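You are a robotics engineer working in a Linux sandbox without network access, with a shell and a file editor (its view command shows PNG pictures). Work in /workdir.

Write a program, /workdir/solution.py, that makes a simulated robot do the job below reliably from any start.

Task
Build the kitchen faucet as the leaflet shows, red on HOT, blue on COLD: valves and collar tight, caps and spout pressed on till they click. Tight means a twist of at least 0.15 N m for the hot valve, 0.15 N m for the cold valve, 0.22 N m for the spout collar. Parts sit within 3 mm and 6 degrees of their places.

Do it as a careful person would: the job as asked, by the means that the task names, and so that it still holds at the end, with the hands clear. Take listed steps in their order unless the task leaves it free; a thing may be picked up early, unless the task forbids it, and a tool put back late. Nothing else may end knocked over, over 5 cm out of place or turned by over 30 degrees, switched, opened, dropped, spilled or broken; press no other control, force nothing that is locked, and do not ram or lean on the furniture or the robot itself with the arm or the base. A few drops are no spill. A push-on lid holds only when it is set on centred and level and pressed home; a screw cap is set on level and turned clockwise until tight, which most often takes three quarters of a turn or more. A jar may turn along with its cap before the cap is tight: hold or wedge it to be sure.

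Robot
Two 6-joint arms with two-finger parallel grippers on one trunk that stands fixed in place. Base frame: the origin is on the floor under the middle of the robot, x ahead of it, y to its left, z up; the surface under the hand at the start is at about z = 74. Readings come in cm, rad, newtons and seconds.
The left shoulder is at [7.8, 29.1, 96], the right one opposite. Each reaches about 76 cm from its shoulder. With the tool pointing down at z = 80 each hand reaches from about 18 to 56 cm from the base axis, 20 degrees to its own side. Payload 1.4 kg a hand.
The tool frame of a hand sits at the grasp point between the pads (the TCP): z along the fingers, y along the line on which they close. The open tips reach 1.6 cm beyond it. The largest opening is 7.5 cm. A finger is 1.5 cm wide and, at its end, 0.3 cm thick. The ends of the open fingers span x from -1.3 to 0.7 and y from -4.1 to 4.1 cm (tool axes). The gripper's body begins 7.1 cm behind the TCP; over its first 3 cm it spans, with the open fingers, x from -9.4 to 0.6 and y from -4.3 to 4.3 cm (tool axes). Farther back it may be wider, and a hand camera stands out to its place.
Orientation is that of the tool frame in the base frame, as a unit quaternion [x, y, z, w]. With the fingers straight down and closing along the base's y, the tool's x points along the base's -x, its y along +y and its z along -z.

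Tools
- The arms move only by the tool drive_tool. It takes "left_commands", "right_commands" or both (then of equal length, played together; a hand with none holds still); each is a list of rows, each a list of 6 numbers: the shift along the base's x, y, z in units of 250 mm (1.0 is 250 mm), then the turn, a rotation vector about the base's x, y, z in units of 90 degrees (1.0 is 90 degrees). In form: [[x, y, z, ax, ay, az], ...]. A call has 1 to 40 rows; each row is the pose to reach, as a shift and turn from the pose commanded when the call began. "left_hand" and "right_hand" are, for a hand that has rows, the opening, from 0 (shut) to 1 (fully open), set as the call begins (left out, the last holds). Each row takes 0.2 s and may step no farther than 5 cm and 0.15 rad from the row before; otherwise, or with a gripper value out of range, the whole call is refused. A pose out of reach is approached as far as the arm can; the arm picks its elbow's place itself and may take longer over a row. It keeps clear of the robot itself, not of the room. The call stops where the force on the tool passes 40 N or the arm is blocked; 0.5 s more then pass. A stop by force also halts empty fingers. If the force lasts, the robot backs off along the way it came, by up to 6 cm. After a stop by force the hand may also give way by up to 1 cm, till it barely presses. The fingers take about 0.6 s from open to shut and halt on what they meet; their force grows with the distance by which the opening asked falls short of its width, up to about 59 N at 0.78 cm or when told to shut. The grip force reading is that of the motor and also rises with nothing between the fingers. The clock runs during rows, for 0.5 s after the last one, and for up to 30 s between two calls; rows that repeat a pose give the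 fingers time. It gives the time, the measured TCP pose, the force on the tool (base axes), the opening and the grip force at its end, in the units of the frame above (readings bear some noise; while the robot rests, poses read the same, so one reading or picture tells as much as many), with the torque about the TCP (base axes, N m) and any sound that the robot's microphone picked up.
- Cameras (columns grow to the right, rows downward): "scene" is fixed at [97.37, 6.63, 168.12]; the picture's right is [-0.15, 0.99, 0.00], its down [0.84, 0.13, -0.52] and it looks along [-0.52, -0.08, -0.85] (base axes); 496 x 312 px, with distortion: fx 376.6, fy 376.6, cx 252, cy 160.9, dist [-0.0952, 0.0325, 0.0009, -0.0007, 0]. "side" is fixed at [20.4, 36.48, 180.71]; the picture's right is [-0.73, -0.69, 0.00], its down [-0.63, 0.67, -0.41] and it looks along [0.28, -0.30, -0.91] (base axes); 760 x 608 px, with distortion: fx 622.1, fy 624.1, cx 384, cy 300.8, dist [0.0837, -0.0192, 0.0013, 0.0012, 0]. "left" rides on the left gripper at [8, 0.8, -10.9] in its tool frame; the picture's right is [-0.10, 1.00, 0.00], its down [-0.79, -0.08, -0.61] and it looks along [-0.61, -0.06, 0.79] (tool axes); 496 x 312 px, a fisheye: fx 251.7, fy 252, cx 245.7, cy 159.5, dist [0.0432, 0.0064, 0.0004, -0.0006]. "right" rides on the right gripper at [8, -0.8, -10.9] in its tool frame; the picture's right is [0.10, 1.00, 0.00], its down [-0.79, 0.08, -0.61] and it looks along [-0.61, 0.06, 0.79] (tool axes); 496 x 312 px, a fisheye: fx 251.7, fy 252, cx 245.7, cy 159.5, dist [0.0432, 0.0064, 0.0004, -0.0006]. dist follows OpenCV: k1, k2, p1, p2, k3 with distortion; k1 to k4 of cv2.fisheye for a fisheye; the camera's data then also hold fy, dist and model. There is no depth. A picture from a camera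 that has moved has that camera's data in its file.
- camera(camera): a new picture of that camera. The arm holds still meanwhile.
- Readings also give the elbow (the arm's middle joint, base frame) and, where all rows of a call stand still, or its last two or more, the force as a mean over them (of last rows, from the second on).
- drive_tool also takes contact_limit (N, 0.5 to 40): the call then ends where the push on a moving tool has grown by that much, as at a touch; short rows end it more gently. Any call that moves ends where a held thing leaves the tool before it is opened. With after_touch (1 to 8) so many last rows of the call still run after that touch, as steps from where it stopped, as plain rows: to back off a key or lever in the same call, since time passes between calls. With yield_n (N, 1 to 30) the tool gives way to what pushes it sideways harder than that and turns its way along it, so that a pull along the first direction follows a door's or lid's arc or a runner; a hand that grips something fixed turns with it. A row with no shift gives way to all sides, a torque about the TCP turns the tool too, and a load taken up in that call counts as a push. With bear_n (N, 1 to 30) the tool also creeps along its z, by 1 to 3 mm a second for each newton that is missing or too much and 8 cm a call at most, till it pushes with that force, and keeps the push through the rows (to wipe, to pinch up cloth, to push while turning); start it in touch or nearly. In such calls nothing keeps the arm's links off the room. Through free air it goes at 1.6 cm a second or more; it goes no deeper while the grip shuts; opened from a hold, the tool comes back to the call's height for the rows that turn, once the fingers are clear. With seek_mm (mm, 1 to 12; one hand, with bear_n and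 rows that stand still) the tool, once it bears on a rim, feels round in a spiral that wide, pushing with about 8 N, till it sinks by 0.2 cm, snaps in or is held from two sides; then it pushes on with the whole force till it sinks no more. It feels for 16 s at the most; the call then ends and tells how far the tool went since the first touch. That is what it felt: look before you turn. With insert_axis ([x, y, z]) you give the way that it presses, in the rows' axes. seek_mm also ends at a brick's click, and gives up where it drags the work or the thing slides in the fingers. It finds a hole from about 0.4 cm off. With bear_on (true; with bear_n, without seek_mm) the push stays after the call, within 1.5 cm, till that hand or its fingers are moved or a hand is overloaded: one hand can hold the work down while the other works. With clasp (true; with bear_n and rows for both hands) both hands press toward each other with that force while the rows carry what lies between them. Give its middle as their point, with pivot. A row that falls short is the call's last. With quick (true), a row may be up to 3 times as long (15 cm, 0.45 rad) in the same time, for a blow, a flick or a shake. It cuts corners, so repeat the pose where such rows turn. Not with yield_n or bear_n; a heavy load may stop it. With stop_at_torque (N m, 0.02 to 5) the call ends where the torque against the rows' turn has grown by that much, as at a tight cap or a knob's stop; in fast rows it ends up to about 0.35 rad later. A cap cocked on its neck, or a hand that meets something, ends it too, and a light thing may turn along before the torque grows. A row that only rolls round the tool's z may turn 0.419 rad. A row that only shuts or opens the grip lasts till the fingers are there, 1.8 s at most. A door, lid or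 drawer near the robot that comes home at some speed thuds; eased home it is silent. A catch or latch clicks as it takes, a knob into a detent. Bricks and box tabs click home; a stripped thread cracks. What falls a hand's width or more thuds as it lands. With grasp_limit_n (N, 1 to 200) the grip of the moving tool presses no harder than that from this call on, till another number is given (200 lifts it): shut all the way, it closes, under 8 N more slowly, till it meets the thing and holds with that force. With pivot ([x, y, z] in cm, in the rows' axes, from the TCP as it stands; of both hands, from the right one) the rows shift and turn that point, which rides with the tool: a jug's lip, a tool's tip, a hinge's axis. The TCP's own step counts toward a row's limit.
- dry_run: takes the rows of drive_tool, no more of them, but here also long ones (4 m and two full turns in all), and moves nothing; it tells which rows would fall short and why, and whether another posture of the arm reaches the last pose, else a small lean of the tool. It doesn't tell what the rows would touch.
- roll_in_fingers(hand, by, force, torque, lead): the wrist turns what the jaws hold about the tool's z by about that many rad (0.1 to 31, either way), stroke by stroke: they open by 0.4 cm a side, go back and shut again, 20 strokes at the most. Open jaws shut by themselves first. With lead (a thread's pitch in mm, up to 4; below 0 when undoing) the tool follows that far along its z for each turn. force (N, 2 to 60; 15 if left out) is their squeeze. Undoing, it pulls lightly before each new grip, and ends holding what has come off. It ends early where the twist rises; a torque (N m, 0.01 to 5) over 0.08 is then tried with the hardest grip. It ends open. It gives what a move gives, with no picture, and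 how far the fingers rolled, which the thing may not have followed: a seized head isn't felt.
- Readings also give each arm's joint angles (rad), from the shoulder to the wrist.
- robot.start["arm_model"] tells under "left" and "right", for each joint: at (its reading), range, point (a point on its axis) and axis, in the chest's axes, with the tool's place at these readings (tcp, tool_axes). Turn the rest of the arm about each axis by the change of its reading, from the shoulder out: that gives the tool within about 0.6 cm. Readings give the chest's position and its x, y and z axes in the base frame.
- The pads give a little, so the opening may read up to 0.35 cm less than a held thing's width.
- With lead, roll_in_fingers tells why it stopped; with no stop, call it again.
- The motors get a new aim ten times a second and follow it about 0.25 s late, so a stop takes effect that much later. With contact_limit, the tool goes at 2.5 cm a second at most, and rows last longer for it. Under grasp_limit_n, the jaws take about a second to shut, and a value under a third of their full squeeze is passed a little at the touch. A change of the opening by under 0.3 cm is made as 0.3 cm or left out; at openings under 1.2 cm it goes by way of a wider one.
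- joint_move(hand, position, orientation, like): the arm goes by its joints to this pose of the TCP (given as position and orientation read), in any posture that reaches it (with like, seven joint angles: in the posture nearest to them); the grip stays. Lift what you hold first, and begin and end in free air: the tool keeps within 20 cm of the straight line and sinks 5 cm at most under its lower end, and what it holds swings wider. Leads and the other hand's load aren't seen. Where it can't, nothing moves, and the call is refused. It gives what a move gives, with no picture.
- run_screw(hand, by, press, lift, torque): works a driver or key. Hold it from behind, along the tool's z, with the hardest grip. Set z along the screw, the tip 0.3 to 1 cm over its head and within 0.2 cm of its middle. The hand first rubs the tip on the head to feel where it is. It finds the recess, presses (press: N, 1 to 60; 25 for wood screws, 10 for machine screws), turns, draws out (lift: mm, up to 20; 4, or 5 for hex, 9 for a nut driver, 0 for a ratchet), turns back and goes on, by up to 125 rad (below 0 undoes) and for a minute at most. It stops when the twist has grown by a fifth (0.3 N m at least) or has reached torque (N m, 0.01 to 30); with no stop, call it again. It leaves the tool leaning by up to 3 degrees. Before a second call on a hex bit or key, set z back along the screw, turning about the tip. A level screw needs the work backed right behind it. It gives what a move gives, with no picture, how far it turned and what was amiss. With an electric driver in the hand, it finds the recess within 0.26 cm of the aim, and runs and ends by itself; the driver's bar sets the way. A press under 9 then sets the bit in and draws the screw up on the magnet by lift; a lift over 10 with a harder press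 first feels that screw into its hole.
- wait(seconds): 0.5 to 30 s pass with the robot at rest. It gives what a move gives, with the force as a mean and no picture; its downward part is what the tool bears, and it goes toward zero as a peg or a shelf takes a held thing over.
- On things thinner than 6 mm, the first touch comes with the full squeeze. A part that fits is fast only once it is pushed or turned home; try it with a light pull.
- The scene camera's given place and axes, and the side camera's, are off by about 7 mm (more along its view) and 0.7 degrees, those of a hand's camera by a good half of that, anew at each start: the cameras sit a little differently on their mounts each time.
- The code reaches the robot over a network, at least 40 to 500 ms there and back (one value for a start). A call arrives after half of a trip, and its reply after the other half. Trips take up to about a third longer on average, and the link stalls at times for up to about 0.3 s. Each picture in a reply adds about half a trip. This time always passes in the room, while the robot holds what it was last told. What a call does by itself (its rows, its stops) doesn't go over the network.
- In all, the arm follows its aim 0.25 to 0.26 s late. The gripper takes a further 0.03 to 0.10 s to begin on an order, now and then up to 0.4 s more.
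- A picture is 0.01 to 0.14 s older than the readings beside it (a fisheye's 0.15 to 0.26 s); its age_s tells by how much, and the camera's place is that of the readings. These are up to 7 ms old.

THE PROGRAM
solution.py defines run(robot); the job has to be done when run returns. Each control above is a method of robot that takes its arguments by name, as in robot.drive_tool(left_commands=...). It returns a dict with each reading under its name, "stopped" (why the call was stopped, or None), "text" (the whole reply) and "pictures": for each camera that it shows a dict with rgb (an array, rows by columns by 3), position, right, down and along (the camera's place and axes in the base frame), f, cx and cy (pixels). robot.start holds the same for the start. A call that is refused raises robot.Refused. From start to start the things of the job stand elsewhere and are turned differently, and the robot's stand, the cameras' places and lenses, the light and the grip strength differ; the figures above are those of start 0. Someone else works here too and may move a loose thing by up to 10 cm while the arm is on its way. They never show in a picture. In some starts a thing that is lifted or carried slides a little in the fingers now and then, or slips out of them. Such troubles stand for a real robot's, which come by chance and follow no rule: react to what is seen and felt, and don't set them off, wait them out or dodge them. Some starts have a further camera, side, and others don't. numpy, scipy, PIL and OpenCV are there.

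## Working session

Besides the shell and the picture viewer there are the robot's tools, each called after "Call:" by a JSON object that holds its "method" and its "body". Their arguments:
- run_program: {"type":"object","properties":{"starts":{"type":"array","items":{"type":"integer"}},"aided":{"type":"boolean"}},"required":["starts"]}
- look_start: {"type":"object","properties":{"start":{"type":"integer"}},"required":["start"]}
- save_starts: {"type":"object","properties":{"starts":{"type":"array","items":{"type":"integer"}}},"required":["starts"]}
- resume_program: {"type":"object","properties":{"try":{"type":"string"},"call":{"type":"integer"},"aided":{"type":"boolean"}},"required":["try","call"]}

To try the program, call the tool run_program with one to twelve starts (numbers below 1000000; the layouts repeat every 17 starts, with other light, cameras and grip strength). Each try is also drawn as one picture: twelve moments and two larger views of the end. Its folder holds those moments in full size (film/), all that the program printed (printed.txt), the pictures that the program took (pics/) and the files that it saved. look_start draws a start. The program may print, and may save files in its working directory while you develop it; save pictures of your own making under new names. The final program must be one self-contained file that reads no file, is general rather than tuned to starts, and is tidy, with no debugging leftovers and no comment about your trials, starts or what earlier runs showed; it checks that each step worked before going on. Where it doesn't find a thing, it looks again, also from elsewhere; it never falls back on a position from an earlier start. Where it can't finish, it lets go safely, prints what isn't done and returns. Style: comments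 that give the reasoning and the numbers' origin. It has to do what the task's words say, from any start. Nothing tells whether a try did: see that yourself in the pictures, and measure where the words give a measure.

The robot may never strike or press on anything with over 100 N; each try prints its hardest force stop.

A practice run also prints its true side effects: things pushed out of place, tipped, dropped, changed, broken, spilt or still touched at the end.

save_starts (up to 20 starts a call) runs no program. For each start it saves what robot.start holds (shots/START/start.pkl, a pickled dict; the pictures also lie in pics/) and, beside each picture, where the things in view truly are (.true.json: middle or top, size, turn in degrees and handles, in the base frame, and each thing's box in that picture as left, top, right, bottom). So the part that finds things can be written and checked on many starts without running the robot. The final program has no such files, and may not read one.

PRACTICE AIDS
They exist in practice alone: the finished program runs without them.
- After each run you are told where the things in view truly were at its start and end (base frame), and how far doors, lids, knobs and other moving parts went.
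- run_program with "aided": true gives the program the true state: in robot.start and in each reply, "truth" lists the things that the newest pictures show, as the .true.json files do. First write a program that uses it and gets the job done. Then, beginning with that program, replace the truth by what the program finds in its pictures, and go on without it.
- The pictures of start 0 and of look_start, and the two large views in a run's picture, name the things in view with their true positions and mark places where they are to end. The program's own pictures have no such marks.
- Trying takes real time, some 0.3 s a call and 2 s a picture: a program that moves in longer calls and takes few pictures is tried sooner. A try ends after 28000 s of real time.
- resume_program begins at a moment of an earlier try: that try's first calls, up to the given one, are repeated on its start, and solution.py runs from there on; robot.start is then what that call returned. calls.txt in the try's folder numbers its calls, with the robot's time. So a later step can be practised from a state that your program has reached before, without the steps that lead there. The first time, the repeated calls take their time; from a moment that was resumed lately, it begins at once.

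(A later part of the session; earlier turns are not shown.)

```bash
        values = least_squares(residuals, values, ftol=1e-3).x
        misfit = (misfits(values) ** 2).mean(1, keepdims=True)
        weights = 1 / (1 + misfit / max(3.0, np.median(misfit)))
    faucet.pose = stand(values)
    return np.sqrt(misfit[:, 0])
'''
open(f,'w').write(s)
sub('dv.py','mis=calibrate([F])\n    for it','mis=calibrate(F)\n    for it'); sub('dv.py','mis=calibrate([F])','mis=calibrate(F)')
f='src/60_scene.py'
sub(f,'''LEAFLET_PATTERN = ''','''UNDER_LEAFLET = block(shift(15.0), 15, 21, 0, 1)
LEAFLET_PATTERN = ''')
sub(f,'[block(shift(15.0), 15, 21, 0, 1)]), view','[UNDER_LEAFLET]), view')
sub(f,'''        self.faucet = Thing(copy.copy(FAUCET), faucet_pose)
''','''        self.faucet, self.hot_is_left = Thing(FAUCET, faucet_pose), True
''')
sub(f,'''    def on_faucet(self, solids):''','''    def find_hot_side(self, pictures):
        """A red band round its foot marks the HOT seat, a blue one the COLD."""
        ring = np.array([(1.65 * math.cos(angle), 1.65 * math.sin(angle), z)
                         for angle in np.arange(0, 6.2, 0.3) for z in (78.5, 78.7, 78.9)])
        redness = 0
        for picture, side in itertools.product(pictures, (1, -1)):
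            shares = sample(picture.materials, picture.project(carry(self.faucet.pose @ shift(y=side * SEAT_Y), ring))).sum(0)
            redness += side * (shares[RED] - shares[BLUE])
        self.hot_is_left = redness >= 0

    def front(self):
        """The faucet's frame, turned so that HOT is toward y and the spout toward -x."""
        return self.faucet.pose @ spin(Z, 0.0 if self.hot_is_left else math.pi)

    def whole(self):
        """The faucet with the parts that are built in."""
        parts = [Thing(part.shape, inverse(self.faucet.pose) @ part.pose) for part in self.built]
        return Thing(Shape(FAUCET.pieces + parts, FAUCET.middle, FAUCET.size), self.faucet.pose)

    def missing(self):
        """The kinds of the parts that are neither built in nor known to be somewhere."""
        return list((Counter(PARTS) - Counter(part.shape for part in self.loose + self.built)).elements())

    def take_note(self, found):
        self.loose += found

    def rested(self, part):
        """The part put level on its ground, unless it leans on something."""
        return part

    def on_faucet(self, solids):''')
sub(f,'''not any(overlap(part, other) for other in found):''','''not any(
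                    overlap(part, other) for other in found + self.loose + self.built):''')
sub('src/10_geo.py','import math\n','import math\nfrom collections import Counter\n')
E
cat > dev/h.py <<'E'

# ---------------------------------------------------------------- dev harness
import os,pickle,time,traceback,resource
np.set_printoptions(precision=2,suppress=True,linewidth=200)
START=int(os.getcwd().split('start')[-1]); LOG=open('log.txt','w',buffering=1)
NAMES={'jumper washer':WASHER,'hot valve':HOT_VALVE,'cold valve':COLD_VALVE,'valve shroud':SHROUD,'cross handle':HANDLE,'hot index cap':HOT_CAP,'cold index cap':COLD_CAP,'spout seal':SEAL,'spout collar':COLLAR,'swan neck spout':SPOUT}
BY={k.name:k for k in PARTS}
FAU=[(53.5,0),(48.5,0),(38.5,-5),(43.5,-5),(43.5,5),(53.5,-5),(53.5,5),(43.5,-5),(38.5,5),(53.5,5),(48.5,5),(53.5,0),(53.5,5),(53.5,-5),(43.5,0),(43.5,0),(53.5,5)][START%17]
J=None; NP=[0]; NC=[0]; TRUTH=[[]]; CTX=['']
def log(*a): LOG.write(f"[{NC[0]} {J.rig.readings['clock']:.0f}s] "+' '.join(str(x) for x in a)+'\n')
def pack(t): return t and (t.shape.name,t.pose)
def state(j):
    s=j.scene
    return dict(cal={a.name:(a.errors,a.fingertips) for a in j.arms},held={a.name:pack(a.held) for a in j.arms},scene=s and (s.faucet.pose,s.spout_board,s.valve_board,s.leaflet,[pack(q) for q in s.loose],[pack(q) for q in s.built],s.hot_is_left))
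def restore(j,d):
    for a in j.arms: a.errors,a.fingertips=d['cal'][a.name]
    F,sb,vb,lf,L,B,h=d['scene']; s=j.scene=Scene(F); s.spout_board,s.valve_board,s.leaflet,s.hot_is_left=sb,vb,lf,h
    s.loose=[Thing(BY[n],T) for n,T in L]; s.built=[Thing(BY[n],T) for n,T in B]
def versus(q):
    "estimate minus truth of the middle, in the true frame"
    G=shift(*FAU)@inverse(J.scene.faucet.pose); m=carry(G,q.middle); c=[t for t in TRUTH[0] if NAMES.get(t['name']) is q.shape]
    if not c: return 'no truth'
    t=min(c,key=lambda t:distance(t['centre'],m)); return f"err {m-t['centre']} tilt {math.degrees(math.acos(min(1,q.pose[2,2]))):.0f}/{t['tilt']} true {t['centre']} yaw {t['yaw']}"
_call=Rig.call
def call(s,name,**k):
    r=_call(s,name,**k); NC[0]+=1
    if name=='camera':
        NP[0]+=1; TRUTH[0]=r.get('truth') or []; p=dict(r['pictures'][k['camera']]); p['rgb']=cv2.imencode('.png',p['rgb'])[1]
        pickle.dump(dict(cam=k['camera'],tag=CTX[0],n=NP[0],call=NC[0],pic=p,r={a:b for a,b in s.readings.items() if a not in('pictures','text','arm_model','truth')},truth=r.get('truth'),state=state(J)),open(f'snap{NP[0]:04d}.pkl','wb'))
    else:
        x=[l for l in r['text'].split('\n') if 'heard' in l or 'reach' in l]
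        if x or (r['stopped'] and 'asked' not in r['stopped']): log('   !',r['stopped'],*[l[:200] for l in x])
    return r
Rig.call=call
def traced(cls,name,show):
    f=getattr(cls,name)
    def g(s,*a,**k):
        old=CTX[0]; CTX[0]=name
        try: r=f(s,*a,**k)
        except Setback as e: log('  ',name,'SETBACK',e); raise
        finally: CTX[0]=old
        x=show(s,r,*a,**k)
        if x: log('  ',name,x)
        return r
    setattr(cls,name,g)
def tl(T): return round(math.degrees(math.acos(-T[2,2])))
def sup(q): return [(round(float(f.support),2),f.count) for f in q.fits]
traced(Job,'next_move',lambda s,m,part,step: 'NONE' if m.arm is None else f"{m.arm.name} grip {HANDLING[part.shape].grips.index(m.grip)} cost {m.cost:.1f} tilt {tl(m.pick)}>{tl(m.put)} from {part.middle} rest {None if m.rest is None else (place_of(m.rest),upright(m.rest))}")
traced(Job,'inspect',lambda s,r,part,arm: f"pic {NP[0]} "+('NOT SEEN' if r[0] is None else f"{r[0].rating:.2f} {sup(r[0])} moved {r[0].middle-part.middle} {versus(r[0])}"))
traced(Job,'search',lambda s,r,kinds,p,**k: f"pic {NP[0]} for {[x.name for x in kinds]} {k} found {[(q.shape.name,round(q.rating,2),q.middle) for q in r]}")
traced(Job,'take',lambda s,r,m,part,p: f"pic {NP[0]} width {m.arm.width} force {m.arm.reading('grasp_force')} hold {place_of(m.arm.held.pose)}")
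traced(Job,'set_down',lambda s,r,m: 'ok')
traced(Job,'measure',lambda s,r,arm,step,w: f"pic {NP[0]} play {[p.play for p in r]} off {-s.sideways_error(arm,step)[:2]} z {arm.holding().pose[2,3]:.2f} hold {place_of(arm.held.pose)} w {arm.width} {SUP[0]} {versus(arm.holding())}")
traced(Job,'check',lambda s,r,arm,step,*a: f"pic {NP[0]} rating {r[0].rating:.2f} {sup(r[0])} off {r[1]:.2f} askew {math.degrees(r[2]):.0f} {versus(r[0])}")
traced(Job,'strokes',lambda s,r,*a: f"{r[0].name} {np.array(r[1:])}")
traced(Job,'screw',lambda s,r,*a: f"tight {r[1]}")
traced(Job,'holds_twist',lambda s,r,arm,c,t: f"{r} need {t:.2f} {TR[-6:]}")
traced(Job,'approach',lambda s,r,*a: r>.3 and f"short {r:.2f}")
SUP=[None]; TR=[]; _loc=Thing.located
def located(s,*a,**k):
    r=_loc(s,*a,**k); SUP[0]=((SUP[0] or [])+[sup(r)])[-2:]; return r
Thing.located=located
SINK=[None]; _send=Arm.send
def send(s,poses,**k):
    r=_send(s,poses,**k); TR.append(s.reading('ft_torque')[2])
    if SINK[0] is not None: SINK[0].append(f"{s.pose[2,3]:.2f}/{s.reading('force')[2]:.1f}")
    if 'stop_at_torque' in k: log('     stroke',r,s.reading('ft_torque'),s.reading('force'),s.width,f'{s.pose[2,3]:.2f}')
    return r
Arm.send=send; _sink=Job.sink
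def sink(s,arm,depth,push,*a,**k):
    SINK[0]=[f"{arm.pose[2,3]:.2f}/{arm.reading('force')[2]:.1f}"]
    try: return _sink(s,arm,depth,push,*a,**k)
    finally: log(f'   sink {depth:.2f} {push}',*SINK[0],'' if arm.held is None else f'foot {place_of(inverse(s.scene.faucet.pose)@arm.holding().pose)}'); SINK[0]=None
Job.sink=sink; _att=Job.attempt
def attempt(s,step): log('STEP',step.name); return _att(s,step)
Job.attempt=attempt
def begin(robot,fresh=False):
    global J
    J=j=Job(robot); f=f'/workdir/v/cache{START}.pkl'
    if os.path.exists(f) and not fresh: restore(j,pickle.load(open(f,'rb')))
    else:
        P=j.survey(); log('survey',len(P),'faucet',j.scene.faucet.pose[:2,3]-FAU,j.scene.hot_is_left,'missing',[k.name for k in j.scene.missing()],'cpu',round(time.process_time()))
        if j.scene.missing(): j.search(j.scene.missing(),P)
        log('loose',[(q.shape.name,round(q.rating,2)) for q in j.scene.loose])
        try: pickle.dump(state(j),open(f,'wb'))
        except Exception as e: log(e)
    return j
def guarded(f):
    def run(robot):
        try: f(robot)
        except Exception: x=traceback.format_exc(); log(x); print(x[-300:])
        log('END cpu',round(time.process_time()),'MB',resource.getrusage(0).ru_maxrss//1024,'pics',NP[0])
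    return run
E
cat > mk.sh <<'E'
#!/bin/bash
# mk.sh exp : experiment build from all src modules, the dev harness and a dev file
cd /workdir; cat src/*.py dev/h.py dev/$1.py > solution.py; python3 -m py_compile solution.py
E
cat > dev/g1.py <<'E'
@guarded
def run(robot):
    j=begin(robot); j.build(STEPS[:3] if START%2 else STEPS[10:])
E
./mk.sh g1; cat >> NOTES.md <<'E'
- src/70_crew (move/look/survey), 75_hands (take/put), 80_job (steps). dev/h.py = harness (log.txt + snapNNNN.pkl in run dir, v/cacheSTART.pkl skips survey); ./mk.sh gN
E
(for k in $(seq 1 40); do sleep 20; ps -eo pid,rss,pcpu,cmd --sort=-rss | head -4 | cut -c1-120; done > /tmp/ps.txt 2>&1 &) ; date
```

```text
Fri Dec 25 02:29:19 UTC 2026
```

Call:
{"method": "run_program", "body": {"starts": [3,4], "aided": true}}

```text
start 3: the program ran to its end; ended at 1059 s after 575 calls; force stops 7, the hardest at 57 N; side effects: none; picture: runs/019_start3/film.png
truly, at the start (base frame, cm): jumper washer middle [31.3, 25.9, 75.4], turned 54.0 degrees; valve shroud middle [55.0, 32.6, 76.6], turned 117.0 degrees; cross handle middle [24.3, -9.7, 74.8], turned -111.0 degrees; jumper washer middle [30.1, 1.4, 75.4], turned 74.0 degrees; valve shroud middle [34.6, 12.1, 76.6], turned 67.0 degrees; cross handle middle [21.6, 1.7, 74.8], turned 96.0 degrees; spout seal middle [38.1, -37.6, 74.2], turned 96.0 degrees; hot valve middle [23.2, 32.3, 75.3], turned -88.0 degrees; hot index cap middle [52.9, 2.0, 74.8], turned -111.0 degrees; cold valve middle [18.9, 23.2, 75.3], turned -172.0 degrees; cold index cap middle [55.4, -3.6, 74.8], turned 75.0 degrees; spout collar middle [24.8, 11.1, 75.7], turned -111.0 degrees; swan neck spout middle [50.4, -33.5, 83.5], turned -69.0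 degrees; spout board middle [48.5, -31.0, 75.6], turned -69.0 degrees; valve board middle [46.5, 24.0, 75.2], turned -90.0 degrees
truly, at the end (base frame, cm): jumper washer middle [44.0, 5.3, 80.9], turned 96.0 degrees; valve shroud middle [55.0, 32.6, 76.6], turned 117.0 degrees; cross handle middle [24.3, -9.7, 74.8], turned -111.0 degrees; jumper washer middle [43.6, -15.2, 80.2], turned 20.0 degrees; valve shroud middle [34.6, 12.1, 76.6], turned 67.0 degrees; cross handle middle [21.6, 1.7, 74.8], turned 96.0 degrees; spout seal middle [38.1, -37.6, 74.2], turned 96.0 degrees; hot valve middle [45.8, 5.9, 82.9], turned 165.0 degrees; hot index cap middle [52.9, 2.0, 74.8], turned -111.0 degrees; cold valve middle [18.9, 23.2, 75.3], turned -172.0 degrees; cold index cap middle [55.4, -3.6, 74.8], turned 75.0 degrees; spout collar middle [24.8, 11.1, 75.7], turned -111.0 degrees; swan neck spout middle [50.4, -33.5, 83.5], turned -69.0 degrees; valve board middle [46.5, 24.0, 75.2], turned -90.0 degrees; spout board middle [48.5, -31.0, 75.6], turned -69.0 degrees
hot valve: stopped in row 4 (right hand): the force on the tool passed its limit at 40 N (the readings are from after the stop); the commanded pose is now the measured one
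hot valve: the fingers met something on their way to the hot valve
hot valve: no hot valve was found
hot valve: no hot valve was found
hot valve: no hot valve was found

start 4: the program ran to its end; ended at 1444 s after 790 calls; force stops 0; side effects: none; picture: runs/019_start4/film.png
truly, at the start (base frame, cm): jumper washer middle [42.2, 32.3, 75.4], turned -42.0 degrees; valve shroud middle [20.2, 29.6, 76.6], turned -154.0 degrees; cross handle middle [30.8, -10.5, 74.8], turned 91.0 degrees; jumper washer middle [29.0, 23.8, 75.4], turned 175.0 degrees; valve shroud middle [33.4, 0.0, 76.6], turned -96.0 degrees; cross handle middle [28.7, 13.7, 74.8], turned 176.0 degrees; spout seal middle [25.0, -2.7, 74.2], turned -153.0 degrees; hot valve middle [61.9, 40.0, 75.3], turned 169.0 degrees; hot index cap middle [56.9, 5.2, 74.8], turned -58.0 degrees; cold valve middle [58.5, 11.2, 75.3], turned -167.0 degrees; cold index cap middle [20.2, 7.6, 74.8], turned -137.0 degrees; spout collar middle [55.1, 20.5, 75.7], turned -83.0 degrees; swan neck spout middle [39.9, -31.2, 83.5], turned -75.0 degrees; spout board middle [38.3, -28.5, 75.6], turned -75.0 degrees; valve board middle [53.6, 34.4, 75.2], turned -105.0 degrees
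truly, at the end (base frame, cm): jumper washer middle [42.2, 32.3, 75.4], turned -42.0 degrees; valve shroud middle [20.2, 29.6, 76.6], turned -154.0 degrees; cross handle middle [29.6, -8.6, 74.8], turned 17.0 degrees; jumper washer middle [29.0, 23.8, 75.4], turned 175.0 degrees; valve shroud middle [33.4, 0.0, 76.6], turned -96.0 degrees; cross handle middle [28.7, 13.7, 74.8], turned 176.0 degrees; spout seal middle [40.8, 5.6, 78.6], turned -90.0 degrees; hot valve middle [61.9, 40.0, 75.3], turned 169.0 degrees; hot index cap middle [56.9, 5.2, 74.8], turned -58.0 degrees; cold valve middle [58.5, 11.2, 75.3], turned -167.0 degrees; spout collar middle [43.5, 5.0, 81.3], turned 141.0 degrees; swan neck spout middle [19.6, -33.2, 83.4], turned -153.0 degrees; spout board middle [20.7, -31.4, 75.6], turned -142.0 degrees; valve board middle [53.6, 34.4, 75.2], turned -105.0 degrees
collar: the collar isn't where it was
spout: stopped in row 3 (right hand): the held thing left the tool; the commanded pose is now the measured one
spout: the spout isn't where it was
spout: no spout was found
spout: no spout was found
spout: no spout was found
```

```bash
cd /workdir; sed -n 9,16p /tmp/ps.txt; cut -c1-420 runs/019_start3/log.txt | head -90
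```

```text
  PID   RSS %CPU CMD
  PID   RSS %CPU CMD
[59 78s] survey 28 faucet [-0.66  0.14] True missing [] cpu 44
[59 78s] loose [('shroud', np.float64(1.19)), ('seal', np.float64(1.13)), ('handle', np.float64(1.07)), ('washer', np.float64(0.99)), ('hot cap', np.float64(0.99)), ('handle', np.float64(0.98)), ('shroud', np.float64(0.94)), ('collar', np.float64(0.88)), ('cold cap', np.float64(0.87)), ('spout', np.float64(0.85)), ('hot valve', np.float64(0.84)), ('washer', np.float64(0.79)), ('cold valve', np.float64(0.7))]
[59 78s] STEP hot washer
[59 78s]    next_move left grip 0 cost 0.6 tilt 0>0 from [30.31 26.19 75.57] rest None
[63 116s]    inspect pic 30 1.02 [(0.57, 85), (0.59, 88)] moved [ 0.28 -0.17 -0.28] err [ 0.02  0.01 -0.11] tilt 0/0 true [31.3, 25.9, 75.4] yaw 54.0
[63 116s]    next_move left grip 0 cost 0.6 tilt 0>0 from [30.59 26.02 75.29] rest None
[69 127s]    take pic 31 width 0.47 force 56.9 hold [0.04 0.   2.64]
[75 134s]    measure pic 34 play [0.03, 0.03] off [-0.21 -0.03] z 82.01 hold [ 0.19 -0.02  2.37] w 0.47 [[(0.33, 79), (0.38, 45)], [(0.34, 75), (0.37, 45)]] err [-0.02  0.03  0.11] tilt 0/1 true [43.3, 5.1, 83.3] yaw 99.0
[83 140s]    measure pic 36 play [0.03, 0.03] off [0.01 0.04] z 80.63 hold [0.2  0.02 2.46] w 0.47 [[(0.33, 78), (0.25, 45)], [(0.34, 78), (0.24, 45)]] err [-0.09 -0.01  0.03] tilt 0/1 true [43.6, 5.2, 82.0] yaw 99.0
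[91 148s]    sink 1.33 5.0 83.09/0.0 83.04/-0.5 82.76/0.9 82.56/-0.3 82.38/-0.3 82.22/1.6 82.06/0.3 81.88/-0.1 81.76/0.3 foot [ 0.03 10.1  79.3 ]
[94 156s]    ! stopped in row 4 (left hand): the force on the tool passed its limit at 47 N (the readings are from after the stop); the commanded pose is now the measured one
[96 156s]    check pic 38 rating 0.73 [(0.45, 46)] off 0.07 askew 1 err [-0.06 -0.03  0.02] tilt 1/0 true [43.6, 5.2, 80.2] yaw 98.0
[96 156s] STEP cold washer
[96 156s]    next_move right grip 0 cost 0.6 tilt 0>0 from [29.36  1.6  75.5 ] rest None
[101 167s]    inspect pic 40 1.02 [(0.52, 86), (0.63, 85)] moved [ 0.33 -0.08 -0.03] err [0.26 0.01 0.07] tilt 1/0 true [30.1, 1.4, 75.4] yaw 74.0
[101 167s]    next_move right grip 0 cost 0.6 tilt 1>0 from [29.69  1.52 75.47] rest None
[104 173s]    approach short 0.31
[108 178s]    take pic 41 width 0.47 force 56.9 hold [ 0.03 -0.    2.57]
[114 186s]    measure pic 44 play [0.03, 0.03] off [ 0.06 -0.27] z 82.23 hold [ 0.12 -0.04  2.28] w 0.47 [[(0.47, 65), (0.51, 37)], [(0.48, 65), (0.49, 41)]] err [-0.05 -0.01  0.23] tilt 1/0 true [43.6, -15.4, 83.4] yaw 43.0
[122 191s]    measure pic 46 play [0.03, 0.03] off [0.03 0.  ] z 80.77 hold [ 0.1  -0.09  2.32] w 0.47 [[(0.39, 62), (0.2, 38)], [(0.36, 61), (0.26, 43)]] err [-0.08 -0.05  0.17] tilt 0/1 true [43.6, -15.1, 82.0] yaw 42.0
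[131 200s]    sink 1.47 5.0 83.10/0.1 83.04/-0.5 82.83/0.5 82.72/0.4 82.46/-0.2 82.29/0.5 82.12/0.0 81.95/1.3 81.76/0.7 81.64/-0.6 foot [  0.09 -10.19  79.32]
[134 208s]    ! stopped in row 4 (right hand): the force on the tool passed its limit at 54 N (the readings are from after the stop); the commanded pose is now the measured one
[136 208s]    check pic 48 rating 1.00 [(0.64, 32)] off 0.11 askew 2 err [0.07 0.02 0.03] tilt 2/0 true [43.5, -15.1, 80.2] yaw 39.0
[136 208s] STEP hot valve
[136 208s]    next_move right grip 0 cost 2.2 tilt 53>37 from [22.11 32.64 75.45] rest None
[138 214s]    ! stopped in row 2 (right hand): the force on the tool passed its limit at 45 N (the readings are from after the stop); the commanded pose is now the measured one
[139 216s]    ! stopped in row 2 (right hand): the force on the tool passed its limit at 56 N (the readings are from after the stop); the commanded pose is now the measured one
[140 217s]    ! stopped in row 2 (right hand): the force on the tool passed its limit at 57 N (the readings are from after the stop); the commanded pose is now the measured one
[140 217s]    inspect pic 48 NOT SEEN
[141 218s]    ! stopped in row 4 (right hand): the force on the tool passed its limit at 40 N (the readings are from after the stop); the commanded pose is now the measured one
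[141 218s]    search SETBACK stopped in row 4 (right hand): the force on the tool passed its limit at 40 N (the readings are from after the stop); the commanded pose is now the measured one
[141 218s] STEP hot valve
[168 273s]    ! stopped in row 27 (right hand): the force on the tool passed its limit at 47 N (the readings are from after the stop); the commanded pose is now the measured one
[191 314s]    search pic 72 for ['hot valve'] {'away': 30.0} found [('hot valve', np.float64(1.0), array([22.1 , 32.64, 75.34]))]
[191 314s]    next_move left grip 0 cost 2.4 tilt 30>60 from [22.1  32.64 75.34] rest None
[195 329s]    inspect pic 74 1.06 [(0.49, 138), (0.6, 115)] moved [ 0.19 -0.2  -0.07] err [-0.17  0.05 -0.03] tilt 90/90 true [23.2, 32.3, 75.3] yaw -88.0
[195 329s]    next_move left grip 0 cost 2.5 tilt 30>60 from [22.29 32.44 75.27] rest None
[198 339s]    approach short 0.50
[204 345s]    take pic 75 width 0.71 force 57.2 hold [3.99 0.12 3.29]
[210 355s]    measure pic 78 play [0.03, 0.03] off [-0.6   0.16] z 82.38 hold [5.05 0.04 3.33] w 0.71 [[(0.1, 171), (0.11, 99)], [(0.27, 195), (0.28, 102)]] err [ 0.02 -0.03  0.18] tilt 2/1 true [43.0, 5.3, 85.5] yaw 178.0
[218 360s]    measure pic 80 play [0.03, 0.03] off [-0.08 -0.  ] z 81.90 hold [ 5.15 -0.01  3.26] w 0.71 [[(0.25, 197), (0.26, 101)], [(0.25, 195), (0.27, 101)]] err [-0.05  0.05  0.1 ] tilt 1/2 true [43.5, 5.1, 85.1] yaw 177.0
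[225 365s]    measure pic 82 play [0.03, 0.03] off [0.14 0.1 ] z 82.01 hold [ 5.11 -0.    3.3 ] w 0.71 [[(0.25, 197), (0.28, 101)], [(0.26, 195), (0.28, 101)]] err [0.01 0.05 0.11] tilt 1/3 true [43.6, 5.2, 85.2] yaw 177.0
[232 369s]    measure pic 84 play [0.03, 0.03] off [ 0.02 -0.01] z 81.96 hold [5.08 0.01 3.36] w 0.71 [[(0.24, 193), (0.29, 101)], [(0.24, 193), (0.29, 101)]] err [0.01 0.04 0.16] tilt 0/2 true [43.5, 5.1, 85.1] yaw 176.0
[244 382s]    sink 2.36 5.0 88.03/-0.7 87.93/0.4 87.64/0.2 87.40/-0.5 87.24/-1.0 87.06/0.3 86.90/-0.2 86.63/-0.3 86.43/-1.3 86.18/-0.2 86.13/3.0 86.12/3.2 86.10/5.9 foot [ 0.26 10.24 80.03]
[249 386s]    check pic 86 rating 0.59 [(0.25, 171), (0.37, 110)] off 0.11 askew 1 err [0.02 0.   0.11] tilt 1/0 true [43.5, 5.2, 83.3] yaw 175.0
[249 386s]    strokes left [0.26 1.05 3.14]
[252 397s]    approach short 0.60
[253 398s]    screw SETBACK the fingers met something on their way to the hot valve
[253 398s] STEP hot valve
[300 474s]    search pic 109 for ['hot valve'] {'away': 30.0} found []
[301 485s]    ! None right hand out of reach, approached as far as the arm can: row 21 (row 21: joint 4 at its end (1 is at the shoulder); short by 0.7 cm and 0.0 rad)
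[322 529s]    ! None right hand out of reach, approached as far as the arm can: row 6 (row 6: the arm can't take that pose from this posture; short by 2.0 cm and 0.017 rad)
[359 597s]    search pic 137 for ['hot valve'] {'away': 24.0} found []
[359 597s] STEP hot valve
[406 686s]    search pic 160 for ['hot valve'] {'away': 30.0} found []
[465 820s]    search pic 189 for ['hot valve'] {'away': 24.0} found []
[465 820s] STEP hot valve
[514 912s]    search pic 213 for ['hot valve'] {'away': 30.0} found []
[575 1059s]    search pic 243 for ['hot valve'] {'away': 24.0} found []
[575 1059s] END cpu 124 MB 290 pics 243
```

```bash
cd /workdir && cut -c1-420 runs/019_start4/log.txt | head -90
```

```text
[59 92s] survey 28 faucet [-0.94  1.08] True missing [] cpu 45
[59 92s] loose [('seal', np.float64(1.21)), ('shroud', np.float64(1.11)), ('collar', np.float64(1.07)), ('handle', np.float64(1.06)), ('cold valve', np.float64(1.0)), ('spout', np.float64(0.99)), ('hot cap', np.float64(0.98)), ('shroud', np.float64(0.9)), ('hot valve', np.float64(0.86)), ('handle', np.float64(0.86)), ('cold cap', np.float64(0.85)), ('washer', np.float64(0.8)), ('washer', np.float64(0.75))]
[59 92s] STEP seal
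[59 92s]    next_move left grip 0 cost 0.8 tilt 0>0 from [24.37 -2.13 74.35] rest None
[63 129s]    inspect pic 30 1.16 [(0.81, 112), (0.6, 92)] moved [ 0.12 -0.18 -0.06] err [ 0.18 -0.15  0.09] tilt 0/0 true [25.0, -2.7, 74.2] yaw -153.0
[63 129s]    next_move left grip 0 cost 1.0 tilt 0>0 from [24.49 -2.31 74.29] rest None
[71 141s]    sink 1.00 2.5 76.30/0.3 76.17/0.2 76.13/6.6 
[74 145s]    take pic 31 width 2.81 force 1.2 hold [0.1  0.   1.96]
[80 154s]    measure pic 34 play [0.03, 0.03] off [0.06 0.18] z 81.46 hold [-0.    0.12  1.79] w 2.81 [[(0.29, 122), (0.41, 47)], [(0.31, 122), (0.4, 44)]] err [0.17 0.07 0.06] tilt 2/1 true [43.4, 5.1, 81.6] yaw -91.0
[88 161s]    measure pic 36 play [0.03, 0.03] off [-0.08 -0.15] z 81.13 hold [0.09 0.   1.8 ] w 2.81 [[(0.3, 122), (0.25, 50)], [(0.31, 122), (0.28, 49)]] err [ 0.02 -0.05  0.03] tilt 2/2 true [43.4, 4.9, 81.3] yaw -91.0
[93 166s]    measure pic 38 play [0.03, 0.03] off [-0.05  0.05] z 80.92 hold [0.15 0.02 1.93] w 2.81 [[(0.35, 121), (0.3, 49)], [(0.34, 121), (0.33, 55)]] err [ 0.06 -0.15  0.02] tilt 1/4 true [43.4, 5.2, 81.1] yaw -92.0
[98 170s]    measure pic 40 play [0.03, 0.03] off [1.09 0.06] z 80.01 hold [-0.84  0.06  3.03] w 2.81 [[(0.31, 122), (0.24, 57)], [(0.5, 91), (0.13, 44)]] err [ 1.06 -0.08 -1.09] tilt 10/5 true [43.5, 5.1, 81.3] yaw -92.0
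[105 176s]    measure pic 42 play [0.03, 0.03] off [-0.08 -0.07] z 80.67 hold [-0.93 -0.1   3.23] w 2.81 [[(0.43, 129), (0.34, 66)], [(0.45, 129), (0.39, 61)]] err [ 0.92 -0.07 -1.43] tilt 1/5 true [42.5, 5.0, 82.3] yaw -92.0
[109 182s]    sink 0.62 5.0 83.98/-0.1 83.96/0.8 83.63/-0.2 83.39/-0.3 83.33/-0.3 foot [-0.13  0.05 80.03]
[121 196s]    sink 3.00 4.0 83.39/-1.2 83.22/-1.0 83.10/-0.3 83.01/-0.1 82.90/1.4 82.70/1.1 82.62/2.6 82.55/4.0 
[125 199s]    check pic 44 rating 0.41 [(0.35, 87), (0.08, 49)] off 0.10 askew 1 err [ 0.87 -0.57 -1.28] tilt 1/55 true [42.7, 5.5, 79.9] yaw -111.0
[125 199s] STEP collar
[125 199s]    next_move left grip 0 cost 2.9 tilt 25>68 from [53.63 21.91 75.69] rest None
[132 216s]    inspect pic 47 NOT SEEN
[140 230s]    search pic 51 for ['collar'] {'near': array([53.63, 21.91, 75.69])} found []
[140 230s] STEP collar
[191 339s]    search pic 76 for ['collar'] {'away': 30.0} found [('collar', np.float64(1.16), array([57.51, 27.16, 75.8 ]))]
[191 339s]    next_move left grip 0 cost 2.3 tilt 44>45 from [57.51 27.16 75.8 ] rest None
[196 358s]    inspect pic 78 1.14 [(0.44, 222), (0.44, 212)] moved [-0.03 -0.16  0.1 ] err [-0.07 -0.02  0.2 ] tilt 87/90 true [59.1, 25.5, 75.7] yaw 177.0
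[196 358s]    next_move left grip 0 cost 2.0 tilt 50>37 from [57.49 27.   75.9 ] rest None
[204 371s]    take pic 79 width 3.27 force 55.8 hold [-1.78  0.01  3.36]
[210 380s]    measure pic 82 play [0.03, 0.03] off [-0.34 -0.25] z 81.26 hold [-1.85  0.1   4.1 ] w 3.27 [[(0.33, 129), (0.36, 182)], [(0.32, 116), (0.4, 175)]] err [-0.06 -0.14  0.26] tilt 0/4 true [43.2, 4.9, 83.4] yaw 158.0
[218 387s]    measure pic 84 play [0.03, 0.03] off [ 0.18 -0.23] z 81.06 hold [-1.92 -0.09  4.21] w 3.27 [[(0.32, 121), (0.35, 176)], [(0.35, 129), (0.34, 176)]] err [-0.14 -0.15  0.16] tilt 0/3 true [43.8, 4.9, 83.3] yaw 158.0
[225 394s]    measure pic 86 play [0.03, 0.03] off [0.18 0.18] z 81.17 hold [-2.19 -0.24  3.88] w 3.27 [[(0.38, 155), (0.36, 175)], [(0.51, 247), (0.36, 175)]] err [ 0.13 -0.16  0.26] tilt 4/3 true [43.4, 5.3, 83.3] yaw 159.0
[232 400s]    measure pic 88 play [0.03, 0.03] off [0.01 0.07] z 81.09 hold [-2.29 -0.23  3.79] w 3.27 [[(0.5, 242), (0.34, 174)], [(0.39, 160), (0.36, 173)]] err [ 0.12 -0.13  0.19] tilt 0/4 true [43.4, 5.2, 83.3] yaw 159.0
[239 406s]    measure pic 90 play [0.03, 0.03] off [-0.15 -0.02] z 81.07 hold [-2.33 -0.19  3.83] w 3.27 [[(0.48, 241), (0.36, 174)], [(0.48, 238), (0.38, 174)]] err [ 0.18 -0.12  0.17] tilt 1/4 true [43.2, 5.1, 83.3] yaw 159.0
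[246 416s]    sink 2.07 5.0 85.50/2.2 85.43/1.7 85.41/2.5 85.36/4.3 85.33/4.2 85.28/6.7 85.24/6.1 85.17/8.0 foot [-0.1  -0.13 80.78]
[250 418s]    measure pic 92 play [0.03, 0.03] off [-0.22 -0.23] z 81.00 hold [-2.38 -0.16  3.97] w 3.27 [[(0.4, 161), (0.33, 172)], [(0.4, 161), (0.4, 174)]] err [ 0.08 -0.11  0.1 ] tilt 4/6 true [43.3, 5.0, 83.3] yaw 160.0
[258 425s]    measure pic 94 play [0.03, 0.03] off [-0.1  -0.08] z 80.99 hold [-2.34 -0.15  4.08] w 3.27 [[(0.39, 151), (0.34, 174)], [(0.39, 149), (0.37, 172)]] err [ 0.12 -0.13  0.09] tilt 1/4 true [43.3, 5.1, 83.3] yaw 160.0
[265 431s]    measure pic 96 play [0.03, 0.03] off [-0.03  0.06] z 81.01 hold [-2.3  -0.22  4.06] w 3.27 [[(0.39, 155), (0.35, 173)], [(0.39, 164), (0.36, 173)]] err [ 0.06 -0.16  0.11] tilt 1/5 true [43.4, 5.2, 83.3] yaw 160.0
[272 438s]    measure pic 98 play [0.03, 0.03] off [-0.2   0.05] z 80.88 hold [-2.27 -0.16  4.15] w 3.27 [[(0.38, 155), (0.37, 173)], [(0.38, 150), (0.4, 173)]] err [ 0.14 -0.08  0.08] tilt 1/5 true [43.2, 5.1, 83.2] yaw 160.0
[279 444s]    measure pic 100 play [0.03, 0.03] off [ 0.25 -0.17] z 81.13 hold [-2.16 -0.24  4.21] w 3.27 [[(0.36, 147), (0.32, 177)], [(0.33, 125), (0.36, 176)]] err [ 0.09 -0.14  0.03] tilt 2/3 true [43.6, 5.0, 83.5] yaw 160.0
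[290 458s]    sink 2.13 5.0 85.77/-1.6 85.49/-1.2 85.44/-1.1 85.40/0.4 85.37/0.7 85.26/0.4 85.19/2.1 85.08/2.1 85.04/2.2 84.99/3.6 84.98/3.5 84.92/3.9 foot [-0.16 -0.11 80.36]
[294 461s]    measure pic 102 play [0.03, 0.03] off [-0.16  0.2 ] z 80.91 hold [-2.25 -0.15  4.02] w 3.27 [[(0.4, 164), (0.35, 171)], [(0.41, 218), (0.42, 174)]] err [ 0.12 -0.01  0.2 ] tilt 3/5 true [43.3, 5.3, 83.1] yaw 160.0
[301 467s]    measure pic 104 play [0.03, 0.03] off [0.11 0.03] z 81.10 hold [-2.25 -0.23  3.9 ] w 3.27 [[(0.51, 243), (0.35, 172)], [(0.51, 240), (0.37, 172)]] err [ 0.11 -0.21  0.2 ] tilt 1/4 true [43.5, 5.2, 83.3] yaw 161.0
[307 472s]    measure pic 106 play [0.03, 0.03] off [-0.11 -0.13] z 81.02 hold [-2.19 -0.15  4.05] w 3.27 [[(0.38, 156), (0.35, 174)], [(0.5, 245), (0.37, 176)]] err [ 0.11 -0.13  0.12] tilt 1/3 true [43.3, 5.0, 83.3] yaw 160.0
[314 478s]    measure pic 108 play [0.03, 0.03] off [-0.08  0.08] z 80.95 hold [-2.23 -0.13  4.06] w 3.27 [[(0.5, 240), (0.37, 175)], [(0.49, 219), (0.39, 173)]] err [ 0.12 -0.12  0.15] tilt 0/3 true [43.3, 5.2, 83.2] yaw 160.0
[321 484s]    measure pic 110 play [0.03, 0.03] off [0.05 0.02] z 81.10 hold [-2.24 -0.15  3.99] w 3.27 [[(0.51, 242), (0.32, 175)], [(0.47, 213), (0.34, 171)]] err [ 0.15 -0.18  0.2 ] tilt 0/3 true [43.4, 5.2, 83.3] yaw 160.0
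[334 501s]    sink 2.10 5.0 85.60/-1.0 85.46/-3.1 85.30/-1.4 85.19/-1.6 85.04/-1.0 84.94/0.3 84.85/1.0 84.57/-1.3 84.49/-0.4 84.19/-1.1 84.04/1.3 84.05/1.8 84.00/2.9 83.97/4.1 foot [ 0.04 -0.27 79.5 ]
[339 505s]    check pic 112 rating 0.77 [(0.25, 221), (0.35, 175)] off 0.19 askew 1 err [-0.03 -0.12  0.12] tilt 1/0 true [43.5, 5.0, 81.8] yaw 161.0
[339 505s]    strokes left [0.26 0.87 3.14]
[342 516s]    approach short 0.31
[345 524s]      stroke True [0.22, 0.8, 0.03] [1.6, -0.5, 0.8] 3.33 82.99
[346 526s]      stroke True [-0.11, 0.03, 0.05] [-0.6, 1.1, -0.3] 3.33 82.96
[356 547s]      stroke True [0.28, 0.81, 0.01] [1.4, -1.1, 0.2] 3.33 82.83
[357 549s]      stroke True [0.53, 0.64, 0.05] [3.4, -2.4, -0.6] 3.3 82.84
[366 569s]      stroke True [0.06, 0.66, 0.04] [3.7, -1.4, 6.1] 3.3 83.06
[367 571s]      stroke True [-0.39, -0.02, 0.0] [-1.0, 1.2, 0.8] 3.3 83.05
[374 588s]      stroke True [0.41, 0.99, 0.02] [5.5, -3.2, 6.3] 3.3 83.08
[375 590s]      stroke True [0.62, 0.72, 0.02] [4.7, -4.0, 5.3] 3.3 83.06
[383 609s]      stroke True [0.39, 0.96, 0.03] [2.7, -0.6, 0.0] 3.3 82.95
[384 610s]      stroke True [0.78, 0.82, 0.07] [1.4, -2.0, -0.1] 3.3 82.93
[392 630s]      stroke True [0.41, 0.98, 0.09] [4.4, -2.8, 4.8] 3.3 82.94
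[393 631s]      stroke True [0.63, 0.76, 0.07] [3.4, -2.5, 0.3] 3.3 82.94
[401 645s]      stroke False [-0.02, -0.09, -0.21] [-1.5, 1.3, 0.2] 3.3 83.02
[405 652s]    holds_twist True need 0.47 [0.05, -0.21, 0.09, 0.34, 0.53, 0.69]
[408 655s]    screw tight True
[408 655s] STEP spout
[408 655s]    next_move right grip 0 cost 0.6 tilt 38>37 from [ 39.93 -30.39  83.48] rest None
[413 666s]    inspect pic 114 0.90 [(0.39, 200), (0.34, 213)] moved [0.15 0.26 0.01] err [ 0.06  0.08 -0.01] tilt 1/1 true [39.9, -31.2, 83.5] yaw -75.0
[413 666s]    next_move right grip 0 cost 0.6 tilt 38>37 from [ 40.08 -30.13  83.49] rest None
[419 680s]    ! stopped in row 3 (right hand): the held thing left the tool; the commanded pose is now the measured one
[419 680s]    take SETBACK stopped in row 3 (right hand): the held thing left the tool; the commanded pose is now the measured one
[430 694s]    search pic 120 for ['spout'] {'near': array([ 40.16, -30.12,  86.4 ])} found [('spout', np.float64(0.7), array([ 40.06, -30.02,  83.37]))]
[430 694s] STEP spout
[430 694s]    next_move right grip 0 cost 0.6 tilt 39>37 from [ 40.06 -30.02  83.37] rest None
[436 710s]    inspect pic 123 NOT SEEN
[444 720s]    search pic 127 for ['spout'] {'near': array([ 40.06, -30.02,  83.37])} found []
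[444 720s] STEP spout
[495 815s]    search pic 152 for ['spout'] {'away': 30.0} found []
[556 942s]    search pic 182 for ['spout'] {'away': 24.0} found []
[556 942s] STEP spout
[610 1056s]    search pic 208 for ['spout'] {'away': 30.0} found []
[673 1189s]    search pic 239 for ['spout'] {'away': 24.0} found []
[673 1189s] STEP spout
[725 1303s]    search pic 264 for ['spout'] {'away': 30.0} found []
[790 1444s]    search pic 296 for ['spout'] {'away': 24.0} found []
[790 1444s] END cpu 167 MB 308 pics 296
```

```bash
cd /workdir && wc -l src/*.py dev/h.py
```

```text
   153 src/10_geo.py
   138 src/20_arm.py
   148 src/30_plan.py
    95 src/40_see.py
   371 src/45_fit.py
    83 src/50_faucet.py
    99 src/55_parts.py
   191 src/60_scene.py
   192 src/65_grips.py
   198 src/70_crew.py
   100 src/75_hands.py
   326 src/80_job.py
    93 dev/h.py
  2187 total
```

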